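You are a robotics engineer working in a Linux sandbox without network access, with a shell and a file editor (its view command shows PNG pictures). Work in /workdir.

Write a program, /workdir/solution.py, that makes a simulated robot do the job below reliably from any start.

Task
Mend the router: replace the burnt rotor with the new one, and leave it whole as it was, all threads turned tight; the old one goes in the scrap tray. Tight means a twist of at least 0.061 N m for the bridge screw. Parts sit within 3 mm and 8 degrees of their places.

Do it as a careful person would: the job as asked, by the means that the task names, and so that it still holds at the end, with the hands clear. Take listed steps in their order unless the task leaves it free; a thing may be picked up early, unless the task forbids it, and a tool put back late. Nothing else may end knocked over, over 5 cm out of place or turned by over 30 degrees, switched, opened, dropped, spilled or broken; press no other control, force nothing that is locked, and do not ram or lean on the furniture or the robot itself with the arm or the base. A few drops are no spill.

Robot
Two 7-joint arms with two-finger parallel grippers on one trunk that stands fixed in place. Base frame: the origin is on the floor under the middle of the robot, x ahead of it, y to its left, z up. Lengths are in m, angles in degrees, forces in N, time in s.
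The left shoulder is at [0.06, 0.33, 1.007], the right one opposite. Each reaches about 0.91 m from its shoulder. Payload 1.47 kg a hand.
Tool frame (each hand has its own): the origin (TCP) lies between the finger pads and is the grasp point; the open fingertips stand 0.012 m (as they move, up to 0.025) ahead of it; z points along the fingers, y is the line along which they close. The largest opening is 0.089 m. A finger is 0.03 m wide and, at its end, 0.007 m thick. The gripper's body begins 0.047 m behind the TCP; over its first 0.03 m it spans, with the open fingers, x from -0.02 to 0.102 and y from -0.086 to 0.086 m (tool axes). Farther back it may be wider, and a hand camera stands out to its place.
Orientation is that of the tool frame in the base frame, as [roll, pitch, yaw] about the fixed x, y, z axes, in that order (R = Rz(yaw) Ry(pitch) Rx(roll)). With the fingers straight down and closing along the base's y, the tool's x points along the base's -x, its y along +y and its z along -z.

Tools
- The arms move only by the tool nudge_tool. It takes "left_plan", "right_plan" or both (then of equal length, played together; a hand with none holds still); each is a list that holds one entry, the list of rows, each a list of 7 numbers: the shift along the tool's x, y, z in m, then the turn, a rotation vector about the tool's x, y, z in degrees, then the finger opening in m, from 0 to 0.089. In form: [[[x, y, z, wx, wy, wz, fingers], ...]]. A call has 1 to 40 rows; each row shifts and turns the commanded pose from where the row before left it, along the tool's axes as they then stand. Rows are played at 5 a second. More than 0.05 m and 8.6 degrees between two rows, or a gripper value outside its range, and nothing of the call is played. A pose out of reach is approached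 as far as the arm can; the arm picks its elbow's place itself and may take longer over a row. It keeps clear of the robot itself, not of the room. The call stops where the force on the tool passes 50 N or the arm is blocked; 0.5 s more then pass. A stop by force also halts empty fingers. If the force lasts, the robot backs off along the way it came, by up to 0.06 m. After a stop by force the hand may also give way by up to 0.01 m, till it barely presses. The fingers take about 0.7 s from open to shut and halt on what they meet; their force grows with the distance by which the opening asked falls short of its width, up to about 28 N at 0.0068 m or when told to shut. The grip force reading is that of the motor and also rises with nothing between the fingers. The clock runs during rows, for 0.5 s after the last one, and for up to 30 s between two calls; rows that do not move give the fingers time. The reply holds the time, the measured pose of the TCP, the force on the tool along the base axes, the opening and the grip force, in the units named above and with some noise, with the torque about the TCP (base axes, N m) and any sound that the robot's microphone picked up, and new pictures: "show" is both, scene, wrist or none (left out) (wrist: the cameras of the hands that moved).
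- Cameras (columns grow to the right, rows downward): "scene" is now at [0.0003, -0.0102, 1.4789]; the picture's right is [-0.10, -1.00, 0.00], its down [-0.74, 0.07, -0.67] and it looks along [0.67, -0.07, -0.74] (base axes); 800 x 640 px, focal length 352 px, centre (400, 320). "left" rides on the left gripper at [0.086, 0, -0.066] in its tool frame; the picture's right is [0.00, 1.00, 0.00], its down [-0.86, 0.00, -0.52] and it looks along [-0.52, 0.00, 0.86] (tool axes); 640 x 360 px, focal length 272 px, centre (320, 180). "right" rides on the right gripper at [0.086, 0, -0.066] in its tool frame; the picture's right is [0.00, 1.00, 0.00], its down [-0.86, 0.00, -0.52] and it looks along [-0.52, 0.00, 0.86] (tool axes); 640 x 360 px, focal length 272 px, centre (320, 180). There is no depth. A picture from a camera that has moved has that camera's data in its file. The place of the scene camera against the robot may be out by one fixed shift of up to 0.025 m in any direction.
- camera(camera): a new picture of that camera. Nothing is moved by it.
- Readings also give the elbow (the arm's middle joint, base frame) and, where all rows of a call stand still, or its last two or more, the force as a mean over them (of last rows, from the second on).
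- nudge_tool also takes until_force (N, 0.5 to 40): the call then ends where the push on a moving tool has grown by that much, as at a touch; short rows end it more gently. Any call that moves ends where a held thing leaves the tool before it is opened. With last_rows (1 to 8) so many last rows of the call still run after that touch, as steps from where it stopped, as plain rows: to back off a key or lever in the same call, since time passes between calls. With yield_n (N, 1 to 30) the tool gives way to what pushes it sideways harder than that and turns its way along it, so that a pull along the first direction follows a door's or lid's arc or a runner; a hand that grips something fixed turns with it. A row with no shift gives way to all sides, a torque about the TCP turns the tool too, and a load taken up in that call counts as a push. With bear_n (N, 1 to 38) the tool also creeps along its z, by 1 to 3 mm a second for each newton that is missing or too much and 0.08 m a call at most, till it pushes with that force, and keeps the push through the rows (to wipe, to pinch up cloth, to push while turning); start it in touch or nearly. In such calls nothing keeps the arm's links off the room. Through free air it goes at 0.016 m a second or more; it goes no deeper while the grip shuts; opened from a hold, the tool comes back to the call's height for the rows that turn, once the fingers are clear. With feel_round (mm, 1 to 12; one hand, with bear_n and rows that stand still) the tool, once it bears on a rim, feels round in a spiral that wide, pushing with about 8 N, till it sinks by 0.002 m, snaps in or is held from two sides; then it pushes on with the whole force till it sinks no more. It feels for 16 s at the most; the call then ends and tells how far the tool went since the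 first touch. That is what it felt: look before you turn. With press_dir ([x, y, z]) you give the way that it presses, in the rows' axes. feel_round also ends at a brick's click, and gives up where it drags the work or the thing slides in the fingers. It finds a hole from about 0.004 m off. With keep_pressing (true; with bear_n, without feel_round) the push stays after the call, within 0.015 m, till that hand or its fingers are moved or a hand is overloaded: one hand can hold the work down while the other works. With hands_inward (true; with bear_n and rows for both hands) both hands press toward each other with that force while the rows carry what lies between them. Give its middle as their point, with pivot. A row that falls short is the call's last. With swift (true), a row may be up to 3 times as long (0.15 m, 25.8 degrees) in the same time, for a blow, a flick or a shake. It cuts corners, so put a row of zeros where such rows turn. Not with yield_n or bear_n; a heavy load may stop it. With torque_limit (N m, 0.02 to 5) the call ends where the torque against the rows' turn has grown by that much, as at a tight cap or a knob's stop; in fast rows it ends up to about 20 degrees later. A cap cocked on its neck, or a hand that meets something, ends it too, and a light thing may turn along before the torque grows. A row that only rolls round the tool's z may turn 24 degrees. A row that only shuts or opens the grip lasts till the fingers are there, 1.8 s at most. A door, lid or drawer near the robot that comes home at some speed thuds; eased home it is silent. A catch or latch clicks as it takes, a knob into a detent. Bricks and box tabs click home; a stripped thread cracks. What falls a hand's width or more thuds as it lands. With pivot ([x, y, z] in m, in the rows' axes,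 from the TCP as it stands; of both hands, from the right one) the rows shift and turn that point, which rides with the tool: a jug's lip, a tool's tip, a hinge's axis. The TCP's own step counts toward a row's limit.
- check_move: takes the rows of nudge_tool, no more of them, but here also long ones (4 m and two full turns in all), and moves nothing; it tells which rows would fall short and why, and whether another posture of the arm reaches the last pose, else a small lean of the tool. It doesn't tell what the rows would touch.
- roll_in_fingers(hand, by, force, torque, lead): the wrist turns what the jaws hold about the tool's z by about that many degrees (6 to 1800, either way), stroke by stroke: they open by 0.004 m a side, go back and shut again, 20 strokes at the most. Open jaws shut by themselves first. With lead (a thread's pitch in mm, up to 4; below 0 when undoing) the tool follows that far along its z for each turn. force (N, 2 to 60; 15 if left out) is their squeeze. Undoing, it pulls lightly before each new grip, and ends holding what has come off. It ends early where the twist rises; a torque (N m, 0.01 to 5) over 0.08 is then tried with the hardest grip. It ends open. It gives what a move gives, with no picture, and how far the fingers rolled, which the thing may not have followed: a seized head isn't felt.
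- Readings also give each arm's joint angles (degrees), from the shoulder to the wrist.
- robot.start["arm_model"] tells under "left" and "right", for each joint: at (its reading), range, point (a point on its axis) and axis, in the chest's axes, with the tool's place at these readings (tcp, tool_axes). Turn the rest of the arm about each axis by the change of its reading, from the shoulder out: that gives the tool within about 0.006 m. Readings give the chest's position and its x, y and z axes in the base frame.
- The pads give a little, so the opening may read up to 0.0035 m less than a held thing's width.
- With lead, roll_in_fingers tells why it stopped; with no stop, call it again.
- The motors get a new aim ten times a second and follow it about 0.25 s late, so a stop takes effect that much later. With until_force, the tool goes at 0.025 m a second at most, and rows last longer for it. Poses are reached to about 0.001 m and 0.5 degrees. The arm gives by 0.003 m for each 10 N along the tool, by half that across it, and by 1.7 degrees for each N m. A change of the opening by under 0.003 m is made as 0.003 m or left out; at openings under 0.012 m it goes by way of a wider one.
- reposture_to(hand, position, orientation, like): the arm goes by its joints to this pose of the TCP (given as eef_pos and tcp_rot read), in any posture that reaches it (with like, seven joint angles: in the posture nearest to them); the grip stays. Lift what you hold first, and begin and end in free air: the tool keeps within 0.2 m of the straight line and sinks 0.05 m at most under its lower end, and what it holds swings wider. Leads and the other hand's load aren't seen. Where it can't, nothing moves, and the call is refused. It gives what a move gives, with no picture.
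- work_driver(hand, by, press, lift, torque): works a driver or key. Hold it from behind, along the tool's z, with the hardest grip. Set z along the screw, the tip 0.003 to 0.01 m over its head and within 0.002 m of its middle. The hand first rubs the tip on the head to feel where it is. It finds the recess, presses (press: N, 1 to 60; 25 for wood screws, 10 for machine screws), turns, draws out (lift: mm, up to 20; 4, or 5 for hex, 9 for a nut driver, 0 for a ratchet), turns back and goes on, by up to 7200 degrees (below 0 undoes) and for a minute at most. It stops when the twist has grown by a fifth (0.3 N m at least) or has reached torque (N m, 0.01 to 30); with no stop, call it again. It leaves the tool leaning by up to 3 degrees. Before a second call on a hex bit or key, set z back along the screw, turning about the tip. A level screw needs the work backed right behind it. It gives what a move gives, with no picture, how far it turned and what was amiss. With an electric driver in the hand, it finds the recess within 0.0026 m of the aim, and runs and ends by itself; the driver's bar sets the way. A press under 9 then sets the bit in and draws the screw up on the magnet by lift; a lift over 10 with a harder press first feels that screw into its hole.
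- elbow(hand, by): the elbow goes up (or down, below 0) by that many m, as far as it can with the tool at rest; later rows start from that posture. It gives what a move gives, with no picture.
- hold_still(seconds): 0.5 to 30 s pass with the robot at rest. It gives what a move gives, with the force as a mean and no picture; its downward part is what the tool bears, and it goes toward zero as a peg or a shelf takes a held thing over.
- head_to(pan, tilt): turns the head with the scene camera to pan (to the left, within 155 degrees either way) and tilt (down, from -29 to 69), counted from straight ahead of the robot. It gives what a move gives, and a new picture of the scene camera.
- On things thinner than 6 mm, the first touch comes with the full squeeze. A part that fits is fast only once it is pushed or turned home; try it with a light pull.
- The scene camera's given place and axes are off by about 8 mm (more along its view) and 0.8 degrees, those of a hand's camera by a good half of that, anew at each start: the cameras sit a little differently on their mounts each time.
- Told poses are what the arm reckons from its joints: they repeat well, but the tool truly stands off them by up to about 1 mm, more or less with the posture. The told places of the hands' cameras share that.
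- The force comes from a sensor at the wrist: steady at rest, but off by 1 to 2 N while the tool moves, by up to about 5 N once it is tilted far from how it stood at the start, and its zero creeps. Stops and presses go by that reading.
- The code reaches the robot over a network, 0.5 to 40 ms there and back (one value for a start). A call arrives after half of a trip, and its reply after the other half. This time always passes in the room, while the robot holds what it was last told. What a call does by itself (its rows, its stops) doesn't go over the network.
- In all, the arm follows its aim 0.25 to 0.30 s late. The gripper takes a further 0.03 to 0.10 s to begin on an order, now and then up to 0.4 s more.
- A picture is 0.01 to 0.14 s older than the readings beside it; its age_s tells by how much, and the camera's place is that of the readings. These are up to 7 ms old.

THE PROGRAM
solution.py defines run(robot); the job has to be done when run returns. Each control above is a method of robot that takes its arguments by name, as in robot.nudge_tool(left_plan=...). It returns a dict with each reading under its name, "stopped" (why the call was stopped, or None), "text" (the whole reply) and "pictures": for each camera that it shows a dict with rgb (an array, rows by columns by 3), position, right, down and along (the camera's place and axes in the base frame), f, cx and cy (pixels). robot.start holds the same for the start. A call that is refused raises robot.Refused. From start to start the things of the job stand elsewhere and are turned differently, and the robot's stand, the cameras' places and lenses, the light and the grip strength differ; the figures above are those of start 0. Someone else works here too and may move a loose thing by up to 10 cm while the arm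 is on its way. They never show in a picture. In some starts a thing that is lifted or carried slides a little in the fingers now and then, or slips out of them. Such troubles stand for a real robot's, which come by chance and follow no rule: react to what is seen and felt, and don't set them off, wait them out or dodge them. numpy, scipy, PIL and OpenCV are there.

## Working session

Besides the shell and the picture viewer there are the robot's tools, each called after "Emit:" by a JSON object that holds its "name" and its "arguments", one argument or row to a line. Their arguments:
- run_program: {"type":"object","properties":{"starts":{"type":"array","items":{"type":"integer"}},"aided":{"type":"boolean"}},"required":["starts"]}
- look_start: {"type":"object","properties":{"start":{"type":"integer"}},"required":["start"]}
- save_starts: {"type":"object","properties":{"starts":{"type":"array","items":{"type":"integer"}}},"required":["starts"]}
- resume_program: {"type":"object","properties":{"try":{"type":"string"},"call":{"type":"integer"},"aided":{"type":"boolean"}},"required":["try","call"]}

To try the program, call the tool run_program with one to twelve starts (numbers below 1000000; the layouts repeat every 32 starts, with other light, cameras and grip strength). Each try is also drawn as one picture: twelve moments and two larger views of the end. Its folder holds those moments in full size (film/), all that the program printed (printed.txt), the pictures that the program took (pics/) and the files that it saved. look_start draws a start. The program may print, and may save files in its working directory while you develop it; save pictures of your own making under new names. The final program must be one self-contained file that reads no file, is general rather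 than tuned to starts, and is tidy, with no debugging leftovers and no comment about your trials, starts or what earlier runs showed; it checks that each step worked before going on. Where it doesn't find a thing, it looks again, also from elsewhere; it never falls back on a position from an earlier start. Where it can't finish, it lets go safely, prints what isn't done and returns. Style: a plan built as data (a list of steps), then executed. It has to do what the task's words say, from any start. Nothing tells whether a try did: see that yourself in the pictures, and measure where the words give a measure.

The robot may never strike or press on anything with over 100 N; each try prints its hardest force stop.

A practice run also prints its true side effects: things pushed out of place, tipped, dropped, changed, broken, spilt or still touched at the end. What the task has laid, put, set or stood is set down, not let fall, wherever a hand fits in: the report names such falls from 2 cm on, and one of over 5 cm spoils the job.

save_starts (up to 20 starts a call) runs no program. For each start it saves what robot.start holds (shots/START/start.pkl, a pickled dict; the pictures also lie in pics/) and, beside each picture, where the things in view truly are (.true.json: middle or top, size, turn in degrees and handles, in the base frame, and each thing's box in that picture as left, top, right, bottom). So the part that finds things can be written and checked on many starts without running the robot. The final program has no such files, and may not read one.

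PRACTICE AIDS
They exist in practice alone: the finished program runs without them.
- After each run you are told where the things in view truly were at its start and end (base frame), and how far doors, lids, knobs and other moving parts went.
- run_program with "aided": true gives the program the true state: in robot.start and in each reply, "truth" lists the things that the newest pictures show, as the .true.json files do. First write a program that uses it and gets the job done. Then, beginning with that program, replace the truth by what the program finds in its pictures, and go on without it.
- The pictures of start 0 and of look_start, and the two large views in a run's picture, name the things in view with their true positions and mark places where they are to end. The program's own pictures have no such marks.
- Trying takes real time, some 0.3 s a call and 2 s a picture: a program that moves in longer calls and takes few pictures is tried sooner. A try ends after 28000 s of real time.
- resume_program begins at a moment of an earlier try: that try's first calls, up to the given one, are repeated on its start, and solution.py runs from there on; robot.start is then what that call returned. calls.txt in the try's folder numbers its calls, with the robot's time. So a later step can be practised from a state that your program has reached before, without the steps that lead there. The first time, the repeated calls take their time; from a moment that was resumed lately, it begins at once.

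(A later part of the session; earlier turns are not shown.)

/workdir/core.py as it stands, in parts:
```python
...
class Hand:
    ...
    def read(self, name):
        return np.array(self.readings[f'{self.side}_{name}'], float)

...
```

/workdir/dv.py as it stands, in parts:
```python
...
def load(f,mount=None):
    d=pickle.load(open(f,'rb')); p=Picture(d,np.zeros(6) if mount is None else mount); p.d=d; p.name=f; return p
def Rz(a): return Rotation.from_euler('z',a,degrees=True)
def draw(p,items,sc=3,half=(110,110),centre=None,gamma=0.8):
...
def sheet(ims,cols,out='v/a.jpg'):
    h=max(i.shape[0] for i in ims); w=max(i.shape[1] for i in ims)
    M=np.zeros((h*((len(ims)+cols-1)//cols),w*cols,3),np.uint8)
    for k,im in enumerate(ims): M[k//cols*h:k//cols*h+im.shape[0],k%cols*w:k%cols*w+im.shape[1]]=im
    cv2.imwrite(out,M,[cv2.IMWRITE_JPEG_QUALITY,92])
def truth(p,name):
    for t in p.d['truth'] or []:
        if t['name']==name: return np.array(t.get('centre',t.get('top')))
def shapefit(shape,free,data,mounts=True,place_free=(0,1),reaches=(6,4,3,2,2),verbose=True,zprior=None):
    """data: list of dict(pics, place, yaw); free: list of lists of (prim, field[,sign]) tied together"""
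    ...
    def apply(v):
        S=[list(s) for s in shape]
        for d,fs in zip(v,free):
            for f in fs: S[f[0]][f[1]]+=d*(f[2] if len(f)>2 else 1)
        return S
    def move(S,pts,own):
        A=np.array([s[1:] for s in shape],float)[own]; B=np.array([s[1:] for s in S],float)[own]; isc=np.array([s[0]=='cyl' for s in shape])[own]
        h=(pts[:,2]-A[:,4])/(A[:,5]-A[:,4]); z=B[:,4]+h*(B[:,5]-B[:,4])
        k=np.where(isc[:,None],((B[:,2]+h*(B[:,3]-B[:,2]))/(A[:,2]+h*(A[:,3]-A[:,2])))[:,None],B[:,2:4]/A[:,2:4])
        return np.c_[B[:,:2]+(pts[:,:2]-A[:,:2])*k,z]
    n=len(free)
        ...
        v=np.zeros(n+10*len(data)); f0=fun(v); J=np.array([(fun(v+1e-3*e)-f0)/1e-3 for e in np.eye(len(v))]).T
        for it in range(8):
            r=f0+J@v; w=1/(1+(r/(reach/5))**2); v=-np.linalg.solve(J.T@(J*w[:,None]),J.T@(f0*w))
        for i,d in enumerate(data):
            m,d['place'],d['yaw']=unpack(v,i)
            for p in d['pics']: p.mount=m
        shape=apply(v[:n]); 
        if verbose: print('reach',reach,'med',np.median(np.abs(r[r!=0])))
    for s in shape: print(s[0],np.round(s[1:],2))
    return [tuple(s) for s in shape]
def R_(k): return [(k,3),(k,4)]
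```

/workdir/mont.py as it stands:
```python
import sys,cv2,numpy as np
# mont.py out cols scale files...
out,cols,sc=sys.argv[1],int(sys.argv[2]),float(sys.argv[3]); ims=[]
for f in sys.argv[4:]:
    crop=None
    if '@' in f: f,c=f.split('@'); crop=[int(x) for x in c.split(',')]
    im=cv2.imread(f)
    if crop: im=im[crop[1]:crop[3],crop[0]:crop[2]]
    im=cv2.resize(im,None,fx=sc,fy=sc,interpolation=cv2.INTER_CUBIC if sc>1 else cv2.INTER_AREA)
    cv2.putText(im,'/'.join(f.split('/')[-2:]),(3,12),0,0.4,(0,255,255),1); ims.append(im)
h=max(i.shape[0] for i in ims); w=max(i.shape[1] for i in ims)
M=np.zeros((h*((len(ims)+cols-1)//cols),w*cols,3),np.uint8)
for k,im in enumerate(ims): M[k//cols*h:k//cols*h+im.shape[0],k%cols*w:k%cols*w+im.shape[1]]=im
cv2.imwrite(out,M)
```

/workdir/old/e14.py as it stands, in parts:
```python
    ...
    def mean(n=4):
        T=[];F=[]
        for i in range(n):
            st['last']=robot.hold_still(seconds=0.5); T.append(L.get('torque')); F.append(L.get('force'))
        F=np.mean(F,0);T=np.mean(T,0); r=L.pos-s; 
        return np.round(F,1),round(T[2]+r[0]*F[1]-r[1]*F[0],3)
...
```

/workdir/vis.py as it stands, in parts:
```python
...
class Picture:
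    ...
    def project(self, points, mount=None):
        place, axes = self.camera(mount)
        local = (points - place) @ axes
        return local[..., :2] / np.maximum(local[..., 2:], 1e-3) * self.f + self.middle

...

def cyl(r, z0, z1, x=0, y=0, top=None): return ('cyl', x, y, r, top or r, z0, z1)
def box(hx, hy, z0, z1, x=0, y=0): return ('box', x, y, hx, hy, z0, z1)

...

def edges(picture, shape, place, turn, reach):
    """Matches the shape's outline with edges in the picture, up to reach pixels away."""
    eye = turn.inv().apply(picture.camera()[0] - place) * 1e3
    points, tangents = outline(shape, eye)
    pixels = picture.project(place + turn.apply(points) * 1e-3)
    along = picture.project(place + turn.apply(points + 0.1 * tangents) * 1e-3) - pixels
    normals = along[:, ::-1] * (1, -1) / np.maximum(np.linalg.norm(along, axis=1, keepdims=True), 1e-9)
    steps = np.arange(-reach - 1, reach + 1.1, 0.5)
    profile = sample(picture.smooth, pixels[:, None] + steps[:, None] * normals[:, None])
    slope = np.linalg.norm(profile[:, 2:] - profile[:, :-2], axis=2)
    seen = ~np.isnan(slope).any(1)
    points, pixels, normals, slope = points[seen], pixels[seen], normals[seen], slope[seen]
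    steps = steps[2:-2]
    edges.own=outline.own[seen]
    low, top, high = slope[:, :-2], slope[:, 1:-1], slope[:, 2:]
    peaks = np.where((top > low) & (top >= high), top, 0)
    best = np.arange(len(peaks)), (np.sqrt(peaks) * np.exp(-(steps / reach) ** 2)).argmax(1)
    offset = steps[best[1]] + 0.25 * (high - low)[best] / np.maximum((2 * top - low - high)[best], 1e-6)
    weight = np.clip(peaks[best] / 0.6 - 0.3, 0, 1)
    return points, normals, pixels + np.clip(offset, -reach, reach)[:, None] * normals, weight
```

View /workdir/v/a.jpg

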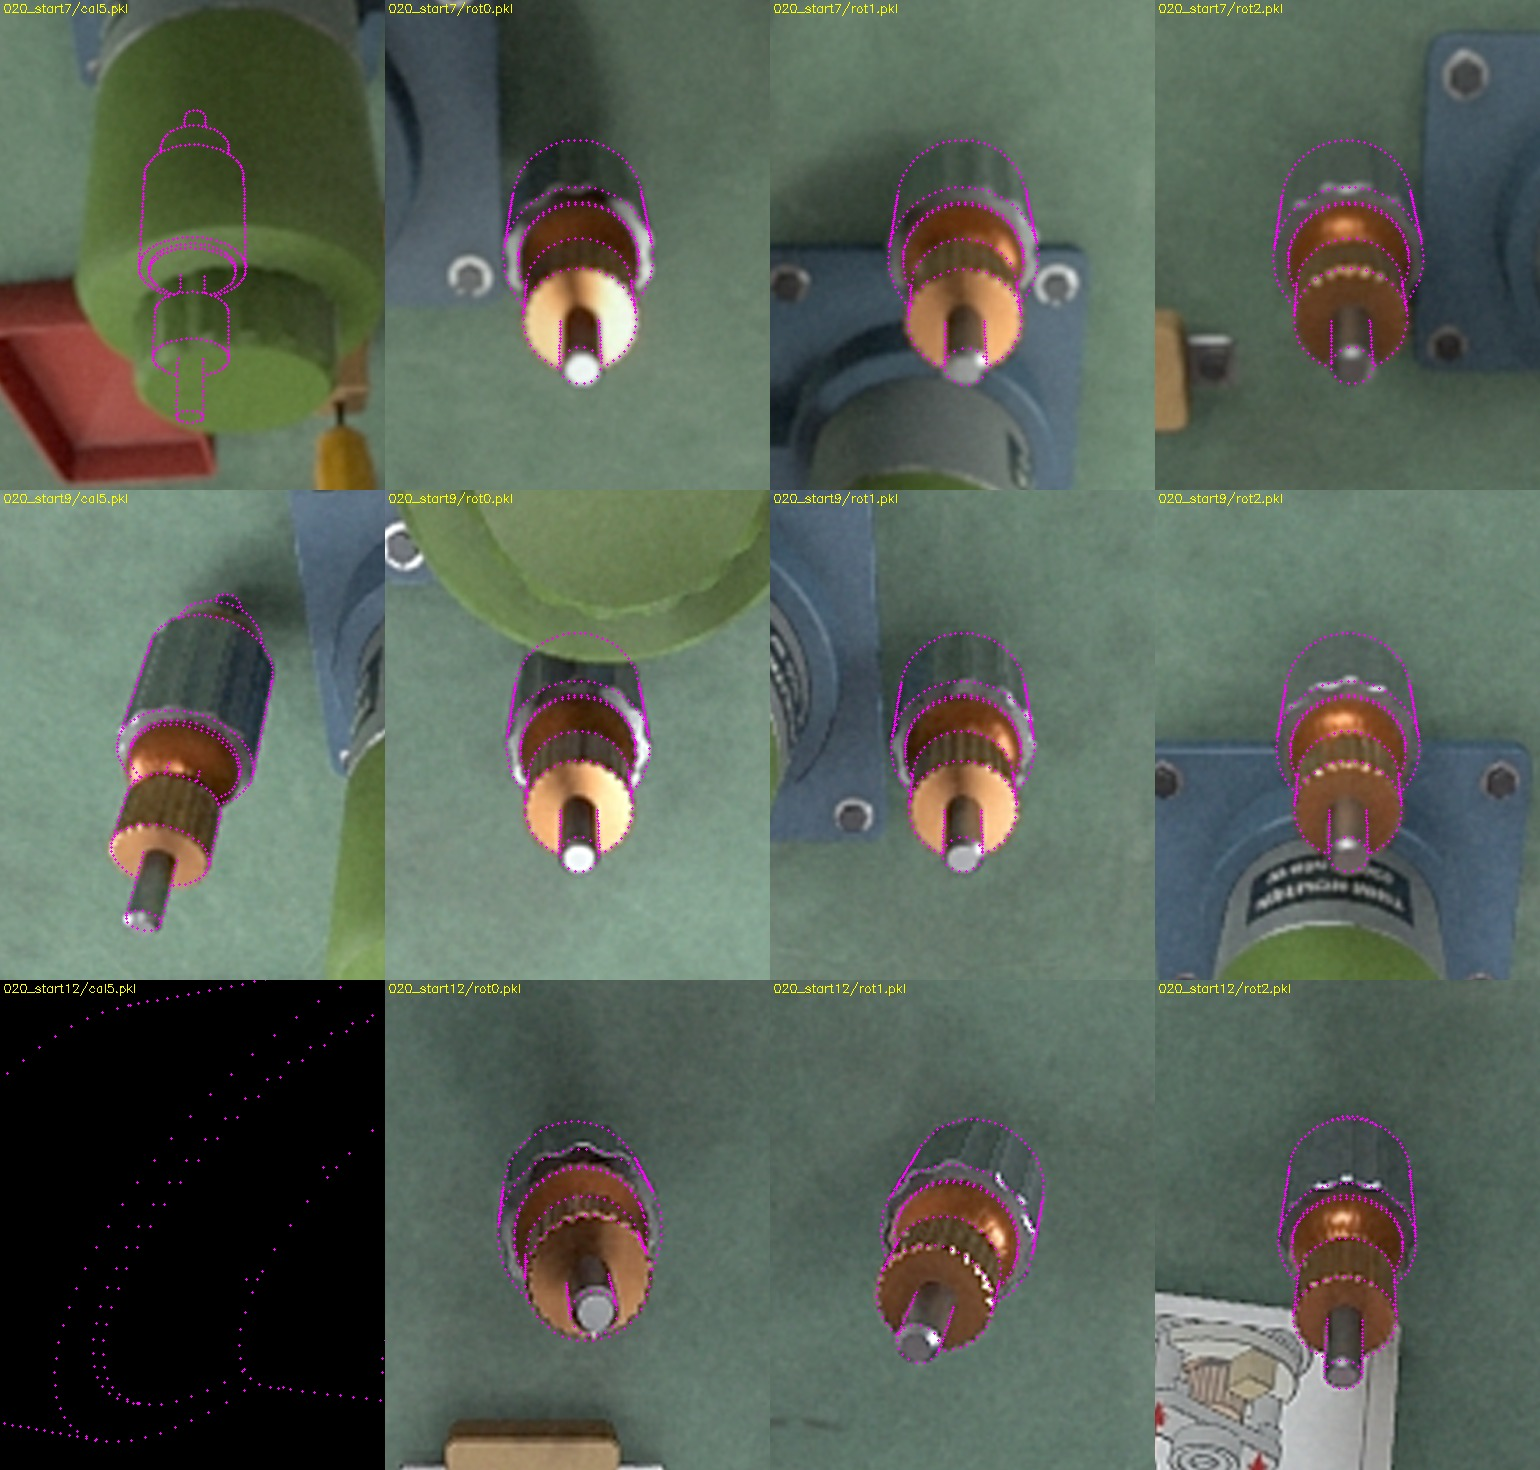

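View /workdir/v/b.jpg

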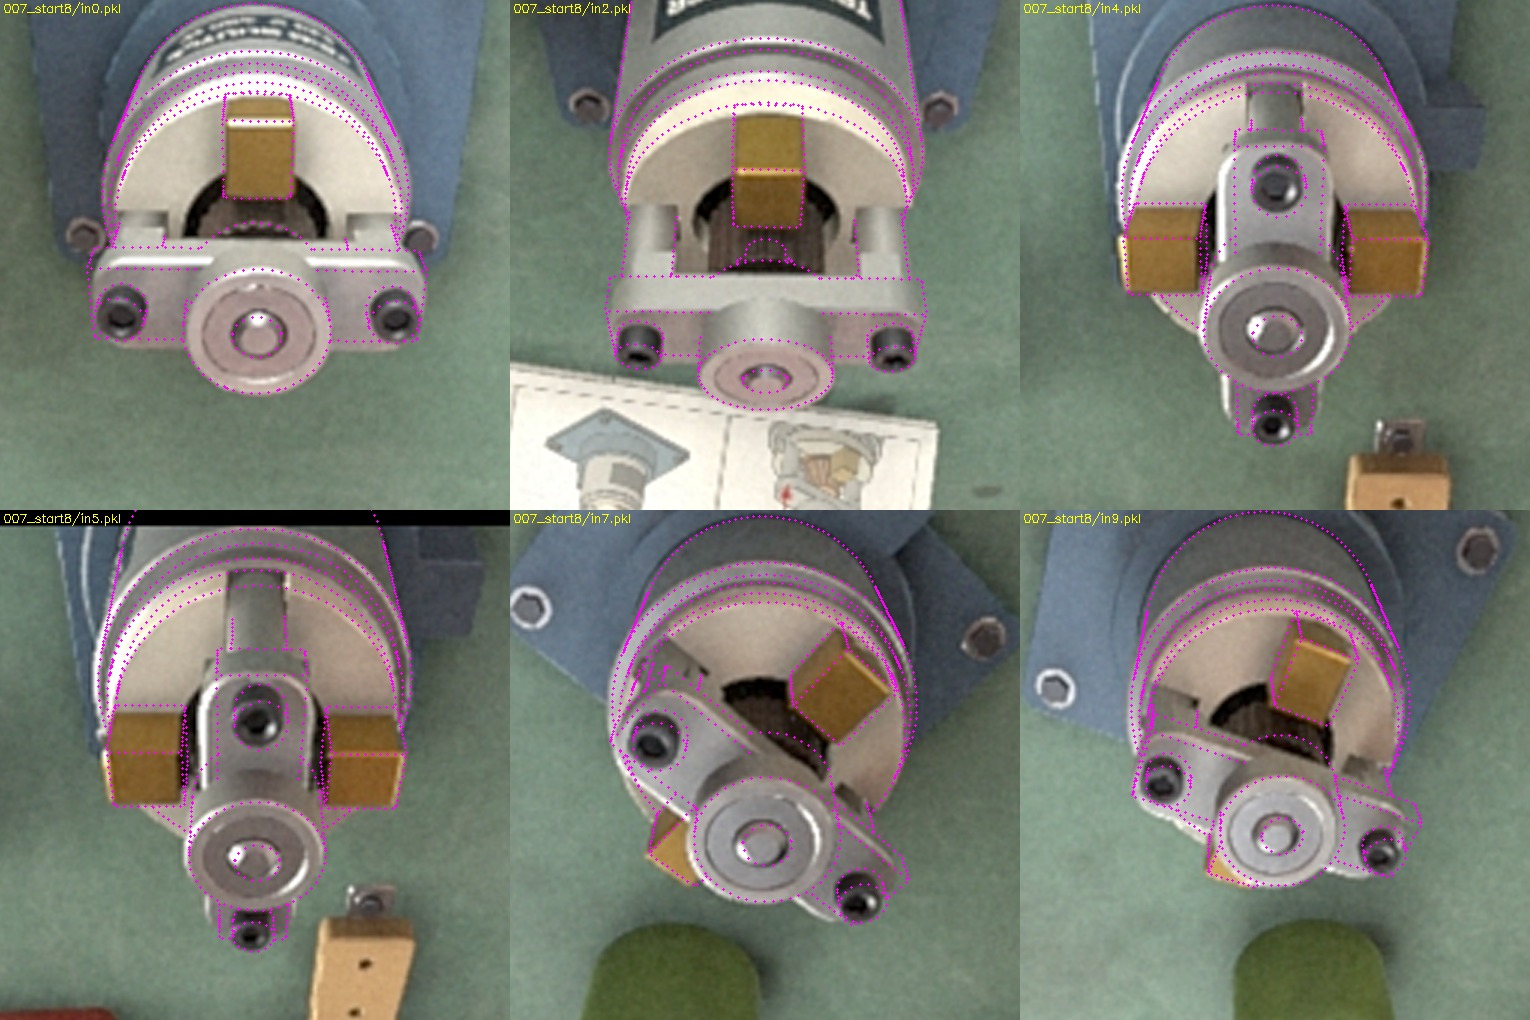

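```bash
cd /workdir; python3 - <<'E'
s=open('vis.py').read()
a=s.index('def cyl(');b=s.index('def edges(')
s=s[:a]+'''def box(hx, hy, z0, z1, x=0, y=0, corner=0.3): return corner, x, y, hx, hy, z0, z1
def cyl(r, z0, z1, x=0, y=0): return box(r, r, z0, z1, x, y, r)

def outline(shape, eye, gap=1.5):
    """Points and tangents (mm, in the shape's frame) of the edges that the eye sees."""
    lines = []; own=[]
    angles = (np.arange(65) + 0.5) * np.pi / 32
    circle = np.c_[np.cos(angles), np.sin(angles)]
    for k, (corner, x, y, hx, hy, z0, z1) in enumerate(shape):
        corner=min(corner,hx,hy)
        rim = (x, y) + np.sign(circle) * (hx - corner, hy - corner) + corner * circle
        front = ((eye[:2] - rim) * circle).sum(1) > 0
        sides = ((rim[1:] + rim[:-1]) / 2)[front[1:] != front[:-1]]
        run = np.r_[0, np.linalg.norm(np.diff(rim, axis=0), axis=1).cumsum()]
        marks = np.linspace(0, run[-1], max(16, int(run[-1] / gap)))
        rim = np.c_[np.interp(marks, run, rim[:, 0]), np.interp(marks, run, rim[:, 1])]
        lines += [np.c_[rim, np.full(len(rim), z)] for z in {z0, z1}]
        lines += [np.linspace((*p, z0), (*p, z1), int((z1 - z0) / gap) + 1) for p in sides]
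        own += [k]*(len(lines)-len(own))
    points = np.vstack([(l[1:] + l[:-1]) / 2 for l in lines])
    tangents = np.vstack([l[1:] - l[:-1] for l in lines])
    keep = ~hidden(shape, points, eye)
    outline.own=np.concatenate([[k]*(len(l)-1) for k,l in zip(own,lines)]).astype(int)[keep]
    return points[keep], tangents[keep]

def hidden(shape, points, eye, skin=0.2):
    rays = eye - points + 1e-9
    out = np.zeros(len(points), bool)
    for corner, x, y, hx, hy, z0, z1 in shape:
        if z1 - z0 > 2*skin:
            corner=min(corner,hx,hy)
            starts = points - (x, y, (z0 + z1) / 2)
            half = np.array([hx, hy, (z1 - z0) / 2]) - skin
            near, far = np.sort([(-half - starts) / rays, (half - starts) / rays], axis=0)
            near, far = np.maximum(near.max(1), 0), far.min(1)
            hit = near < far
            probes = starts[hit, :2] + np.linspace(near[hit], far[hit], 12)[..., None] * rays[hit, :2]
            out[hit] |= np.linalg.norm(np.maximum(np.abs(probes) - (hx - corner, hy - corner), 0), axis=2).min(0) < corner - skin
    return out

'''+s[b:]
open('vis.py','w').write(s)
s=open('dv.py').read()
s=s.replace("isc=np.array([s[0]=='cyl' for s in shape])[own]","")
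s=s.replace("h=(pts[:,2]-A[:,4])/(A[:,5]-A[:,4]);","h=(pts[:,2]-A[:,4])/(A[:,5]-A[:,4]+1e-9);")
a=s.index("        k=np.where(isc"); b=s.index("        return np.c_[B[:,:2]")
s=s[:a]+"        k=B[:,2:4]/A[:,2:4]\n"+s[b:]
s=s.replace("def R_(k): return [(k,3),(k,4)]","def R_(*ks): return [(k,j) for k in ks for j in (0,3,4)]\ndef Z_(*ks): return [(k,j) for k in ks for j in (5,6)]\ndef F_(j,*ks): return [(k,j) for k in ks]")
s=s.replace("for s in shape: print(s[0],np.round(s[1:],2))","for s in shape: print(np.round(s,2))")
open('dv.py','w').write(s)
E
cat > t.py <<'E'
from dv import *
x=np.load('x8R.npy'); c=np.array([.5487,.0941,.74])
OPEN=[cyl(32.9,30,78),cyl(29.5,78,84),cyl(28.5,84,92),box(7,6,92,106,21,0),box(7,6,92,106,-21,0),cyl(4.75,84,112,0,23),cyl(4.75,84,112,0,-23),box(9,28.5,112,120,corner=6),cyl(12,112,129),cyl(3.6,129,129),cyl(4.2,120,125,0,23),cyl(4.2,120,125,0,-23),cyl(14,92,92),cyl(11.3,92,109),
 box(50,61.7,0,7.2,corner=5),cyl(41,7.2,30.3),box(24,26,0,13.5,50,180,3),box(18,56,0,12.2,50,-190,3),cyl(9.5,129,129)]
pics=[load(f,x) for f in sorted(glob.glob('runs/007_start8/in*.pkl'))]
d=dict(pics=pics,place=c,yaw=9)
free=[[(0,6),(1,5)],R_(1),[(1,6),(2,5)],R_(2),[(2,6),(3,5),(4,5)]+Z_(12),F_(3,3,4),F_(4,3,4),F_(6,3,4),[(3,1),(4,1,-1)],R_(5,6),[(7,3)],[(7,4)],[(7,5)],[(7,6),(10,5),(11,5)],R_(8),[(8,6)]+Z_(9,18),R_(9),R_(10,11),F_(6,10,11),[(5,2),(6,2,-1),(10,2),(11,2,-1)],R_(12),R_(18)]
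S=shapefit(OPEN,free,[d],place_free=(0,1,2,3),reaches=(4,3,2,2)); print(d['place'],d['yaw'],pics[0].mount*1e3,x*1e3); np.save('m8R.npy',pics[0].mount)
sheet([draw(pics[k],[(S,d['place'],Rz(9))],sc=3,half=(85,85),centre=pics[k].project(c+[0,0,.105])) for k in (0,2,4)],3,'v/b.jpg')
DR=[cyl(13,62,122),cyl(2.2,44,52),box(12,12.8,12,43.4),cyl(9,54,62)]
data=[]
for s in (2,7,9,12,14,17):
    x=np.load(f'm{s}L.npy'); pics=[load(f,x) for f in sorted(glob.glob(f'runs/020_start{s}/cal[0145].pkl'))]
    data.append(dict(s=s,pics=pics,place=truth(pics[0],'router cap')*[1,1,0]+[0,0,.7405]+Rz(9).apply([.05,-.2205,0]),yaw=9))
S=shapefit(DR,[R_(0),[(0,5),(3,6)],[(0,6)],R_(3),[(3,5)]],data,mounts=False,reaches=(4,3,2,2))
for d in data: print(d['s'],d['place']*1e3,truth(d['pics'][0],'hex screwdriver'))
ims=[draw(d['pics'][k],[(S,d['place'],Rz(9))],sc=3.5,half=(55,55)) for d in data[1:2] for k in (0,1,2,3)]
mR=np.load('m8R.npy')
ims+=[draw(load(f'runs/011_start8/d{k}.pkl',mR),[(S,c+Rz(9).apply([.05,-.2205,0]),Rz(9))],sc=2,half=(96,96)) for k in range(4)]
sheet(ims,4)
E
time python3 t.py; python3 mont.py v/c.jpg 1 1 v/b.jpg v/a.jpg
```

```text
reach 4 med 0.44486938113890395
reach 3 med 0.395376044825207
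reach 2 med 0.3659736736878334
reach 2 med 0.3666779028482302
[32.9  0.   0.  32.9 32.9 30.  76.2]
[29.12  0.    0.   29.12 29.12 76.2  81.03]
[28.99  0.    0.   28.99 28.99 81.03 92.08]
[  0.3   21.02   0.     7.09   5.89  92.08 104.93]
[  0.3  -21.02   0.     7.09   5.89  92.08 104.93]
[  5.14   0.    22.9    5.14   5.14  84.   112.  ]
[  5.14   0.   -22.9    5.14   5.14  84.   112.  ]
[  6.     0.     0.     9.17  28.08 112.09 119.22]
[ 11.91   0.     0.    11.91  11.91 112.   128.39]
[  4.3    0.     0.     4.3    4.3  128.39 128.39]
[  3.93   0.    22.9    3.93   3.93 119.22 123.77]
[  3.93   0.   -22.9    3.93   3.93 119.22 123.77]
[14.74  0.    0.   14.74 14.74 92.08 92.08]
[ 11.3   0.    0.   11.3  11.3  92.  109. ]
[ 5.   0.   0.  50.  61.7  0.   7.2]
[41.   0.   0.  41.  41.   7.2 30.3]
[  3.   50.  180.   24.   26.    0.   13.5]
[   3.    50.  -190.    18.    56.     0.    12.2]
[  9.36   0.     0.     9.36   9.36 128.39 128.39]
[0.548 0.095 0.742] 9.05859576996396 [-2.268  2.637  0.08   0.103  0.06  -8.057] [-2.353  1.841 -0.592 -4.579 -1.807 -7.327]
reach 4 med 0.6573928896138567
reach 3 med 0.5843390456080357
reach 2 med 0.5310659140954648
reach 2 med 0.5248912610567744
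[ 11.87   0.     0.    11.87  11.87  63.67 121.19]
[ 2.2  0.   0.   2.2  2.2 44.  52. ]
[ 0.3  0.   0.  12.  12.8 12.  43.4]
[ 7.28  0.    0.    7.28  7.28 52.83 63.67]
2 [ 732.892 -167.41   740.5  ] [ 0.732 -0.166  0.808]
7 [632.835 -65.295 740.5  ] [ 0.632 -0.066  0.808]
9 [ 733.733 -167.355  740.5  ] [ 0.732 -0.165  0.808]
12 [ 731.714 -115.224  740.5  ] [ 0.732 -0.115  0.808]
14 [682.543 -67.082 740.5  ] [ 0.682 -0.066  0.808]
17 [ 731.821 -165.62   740.5  ] [ 0.732 -0.166  0.808]
real	0m2.107s
user	0m3.063s
sys	0m0.065s
```

View /workdir/v/c.jpg

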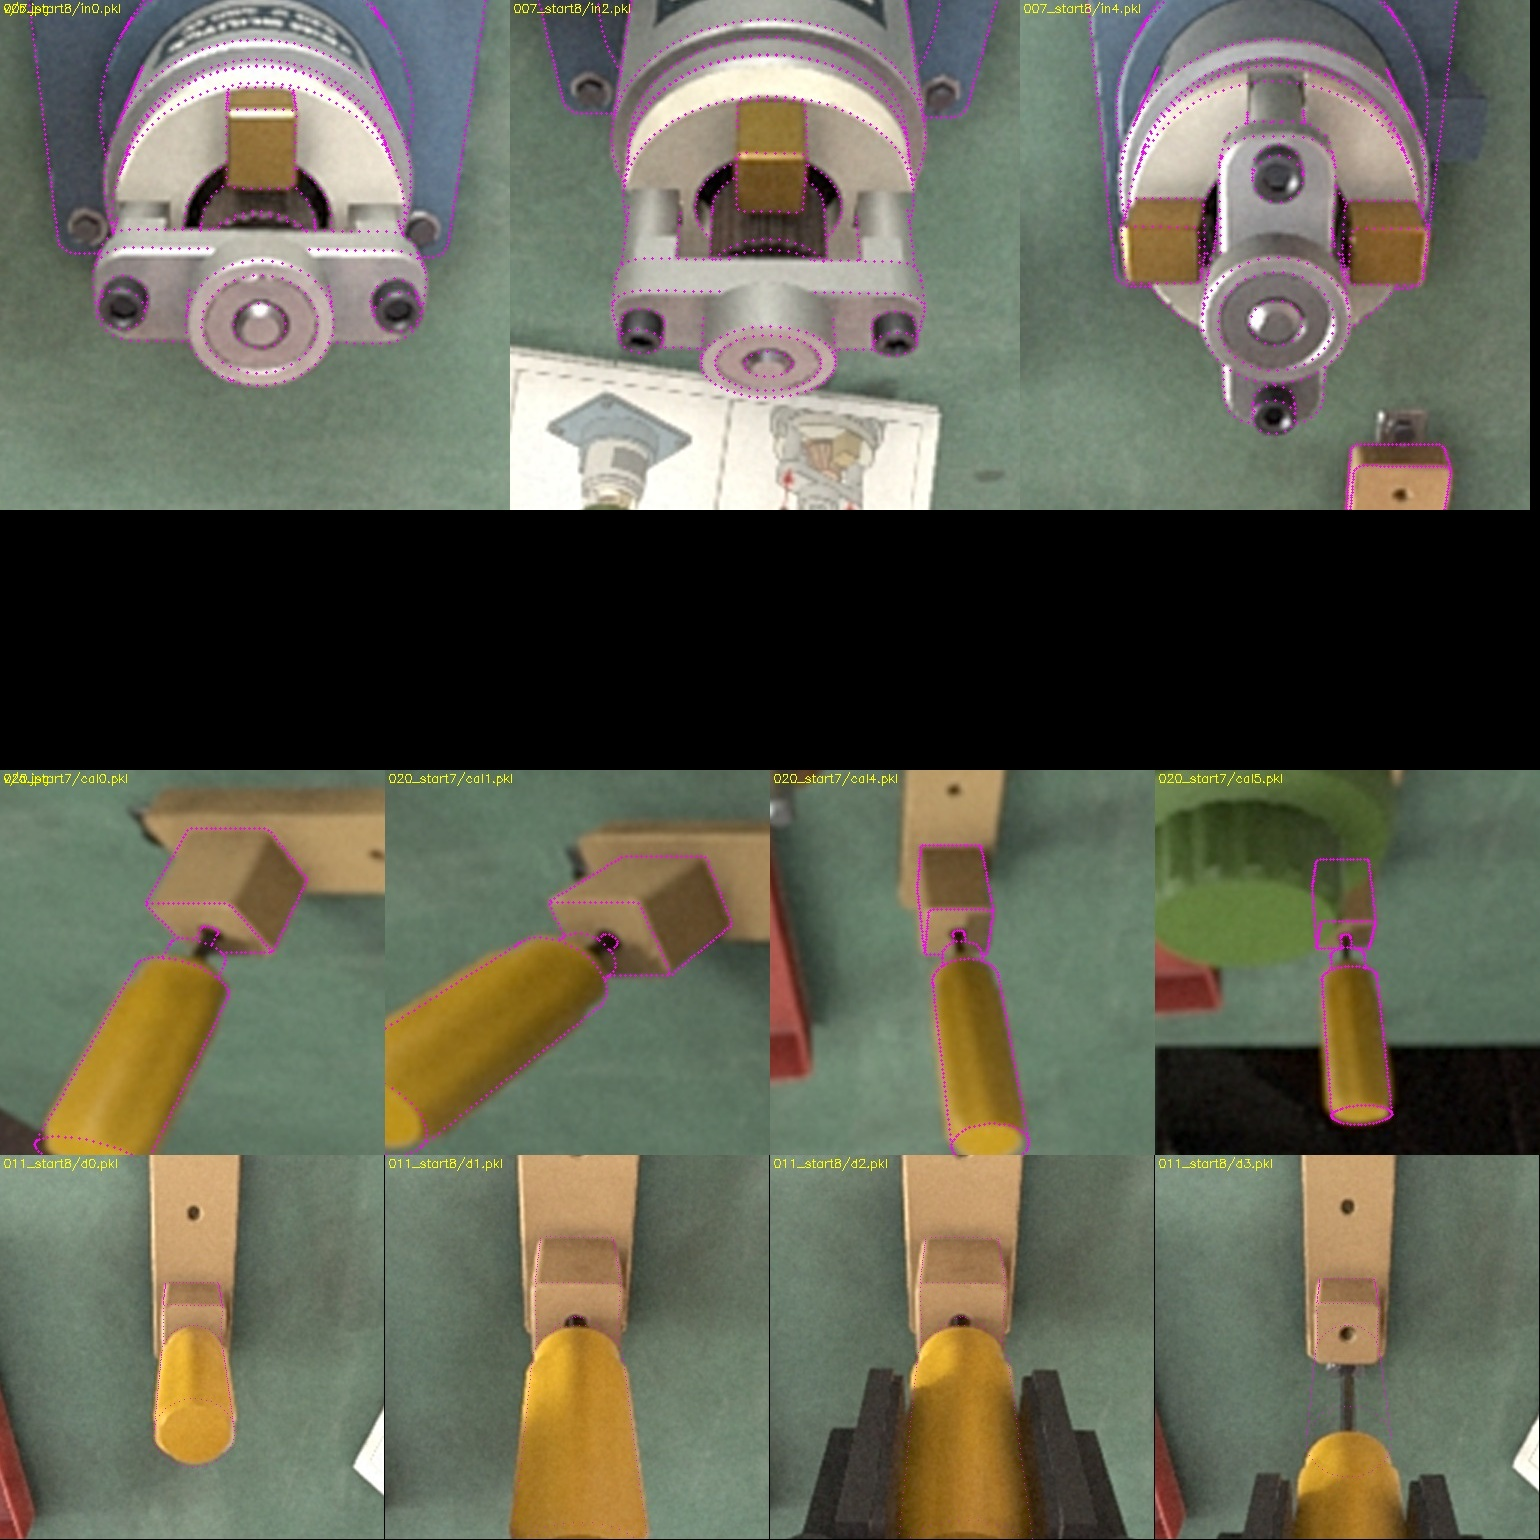

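```bash
cd /workdir; cat > t.py <<'E'
from dv import *
import json
def chroma(rgb):
    L=np.log(cv2.GaussianBlur(rgb.astype(np.float32),(0,0),0.8)+6)
    c=np.dstack([L[...,0]-L[...,1],L[...,2]-L[...,1],L[...,1]])
    m=(c[...,0]<-0.1)&(abs(c[...,1]+0.15)<0.25)
    b=np.median(c[m],0); return c-b,b,m.mean()
stats={}
def add(k,p,C,P,rad=2):
    uv=p.project(P)
    for u in np.atleast_2d(uv):
        if 5<u[0]<635 and 5<u[1]<210:
            i,j=int(u[1]),int(u[0]); stats.setdefault(k,[]).append(np.median(C[i-rad:i+rad+1,j-rad:j+rad+1].reshape(-1,3),0))
B=[]
for s in range(32):
    st=pickle.load(open(f'shots/{s}/start.pkl','rb')); T={}
    for f in glob.glob(f'shots/{s}/pics/*.true.json'):
        for t in json.load(open(f))['things']: T[t['name']]=np.array(t.get('centre',t.get('top')))
    if 'router cap' not in T: continue
    c=T['router cap']*[1,1,0]+[0,0,.74]; R=Rz(9)
    for cam in ('left','right'):
        p=Picture(st['pictures'][cam],np.zeros(6)); C,b,fr=chroma(p.rgb); B.append([*b,fr])
        add('cap',p,C,c+[0,0,.12]); add('plate',p,C,c+R.apply([[-.03,.045,.007],[-.03,-.045,.007]]),1)
        if 'new rotor' in T: add('copper',p,C,T['new rotor']+[[0,0,.02],[0,0,.03]],1); add('core',p,C,T['new rotor']+[[0,0,-.025]],1)
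        if 'scrap tray inside' in T: add('tray',p,C,T['scrap tray inside'])
        add('yellow',p,C,c+R.apply([.05,-.22,.095]),1); add('wood',p,C,c+R.apply([.05,-.175,.012]),1)
        add('bench',p,C,c+R.apply([[-.15,.2,0],[-.1,.3,0],[-.18,.0,0],[0,.1,0]]),0)
print(np.percentile(B,[0,5,50,95,100],axis=0))
for k,v in stats.items(): print(k,len(v),*np.round(np.percentile(v,[5,20,50,80,95],axis=0).T,2))
x=np.load('m8R.npy'); c=np.array([.548,.095,.742]); stats={}
for f in sorted(glob.glob('runs/007_start8/in*.pkl')):
    p=load(f,x); C,b,_=chroma(p.rgb)
    add('cream',p,C,c+R.apply([[-.017,.016,.092],[-.017,-.016,.092]])); add('brass',p,C,c+R.apply([[-.022,0,.105]])); add('grey',p,C,c+R.apply([[0.006,.016,.119],[-.0105,0,.128]]),1); add('burnt',p,C,c+R.apply([[-.011,0.007,.1]]),1)
for k,v in stats.items(): print(k,len(v),*np.round(np.percentile(v,[5,20,50,80,95],axis=0).T,2))
E
python3 t.py
```

```text
[[-0.271 -0.248  4.681  0.036]
 [-0.25  -0.225  4.737  0.336]
 [-0.21  -0.147  4.991  0.474]
 [-0.152 -0.095  5.152  0.657]
 [-0.106 -0.078  5.206  0.782]]
tray 61 [0.95 1.05 1.12 1.16 1.18] [0.01 0.03 0.04 0.05 0.06] [-0.97 -0.84 -0.76 -0.65 -0.53]
bench 226 [-0.02 -0.01 -0.    0.03  0.05] [-0.01 -0.01  0.    0.01  0.02] [-0.07 -0.02  0.05  0.09  0.13]
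plate 95 [-0.08 -0.07 -0.05  0.01  0.1 ] [0.26 0.31 0.33 0.34 0.34] [-0.58 -0.42 -0.35 -0.28 -0.21]
copper 59 [0.52 0.55 0.62 0.69 0.73] [-0.48 -0.42 -0.37 -0.31 -0.27] [-0.76 -0.67 -0.53 -0.41 -0.26]
core 35 [0.02 0.05 0.09 0.22 0.52] [-0.17  0.05  0.07  0.1   0.12] [-0.59 -0.55 -0.43 -0.25 -0.14]
cap 5 [-0.05 -0.04 -0.03 -0.    0.01] [-0.57 -0.53 -0.49 -0.41 -0.34] [-0.14 -0.05  0.06  0.21  0.24]
wood 11 [0.41 0.42 0.44 0.45 0.45] [-0.28 -0.26 -0.26 -0.25 -0.24] [-0.01  0.04  0.07  0.15  0.19]
yellow 1 [0.52 0.52 0.52 0.52 0.52] [-1.18 -1.18 -1.18 -1.18 -1.18] [-0.18 -0.18 -0.18 -0.18 -0.18]
cream 20 [0.17 0.18 0.22 0.23 0.26] [0.01 0.03 0.07 0.14 0.17] [-0.47  0.13  0.3   0.5   0.58]
brass 10 [0.17 0.29 0.46 0.51 0.54] [-0.67 -0.61 -0.56 -0.27  0.14] [-0.52 -0.32 -0.1   0.29  0.45]
grey 20 [0.17 0.18 0.2  0.25 0.27] [0.1  0.12 0.13 0.15 0.16] [0.01 0.08 0.3  0.46 0.59]
burnt 10 [0.16 0.19 0.28 0.36 0.4 ] [-0.18 -0.15  0.03  0.12  0.15] [-2.   -1.74 -1.21  0.19  0.24]
```

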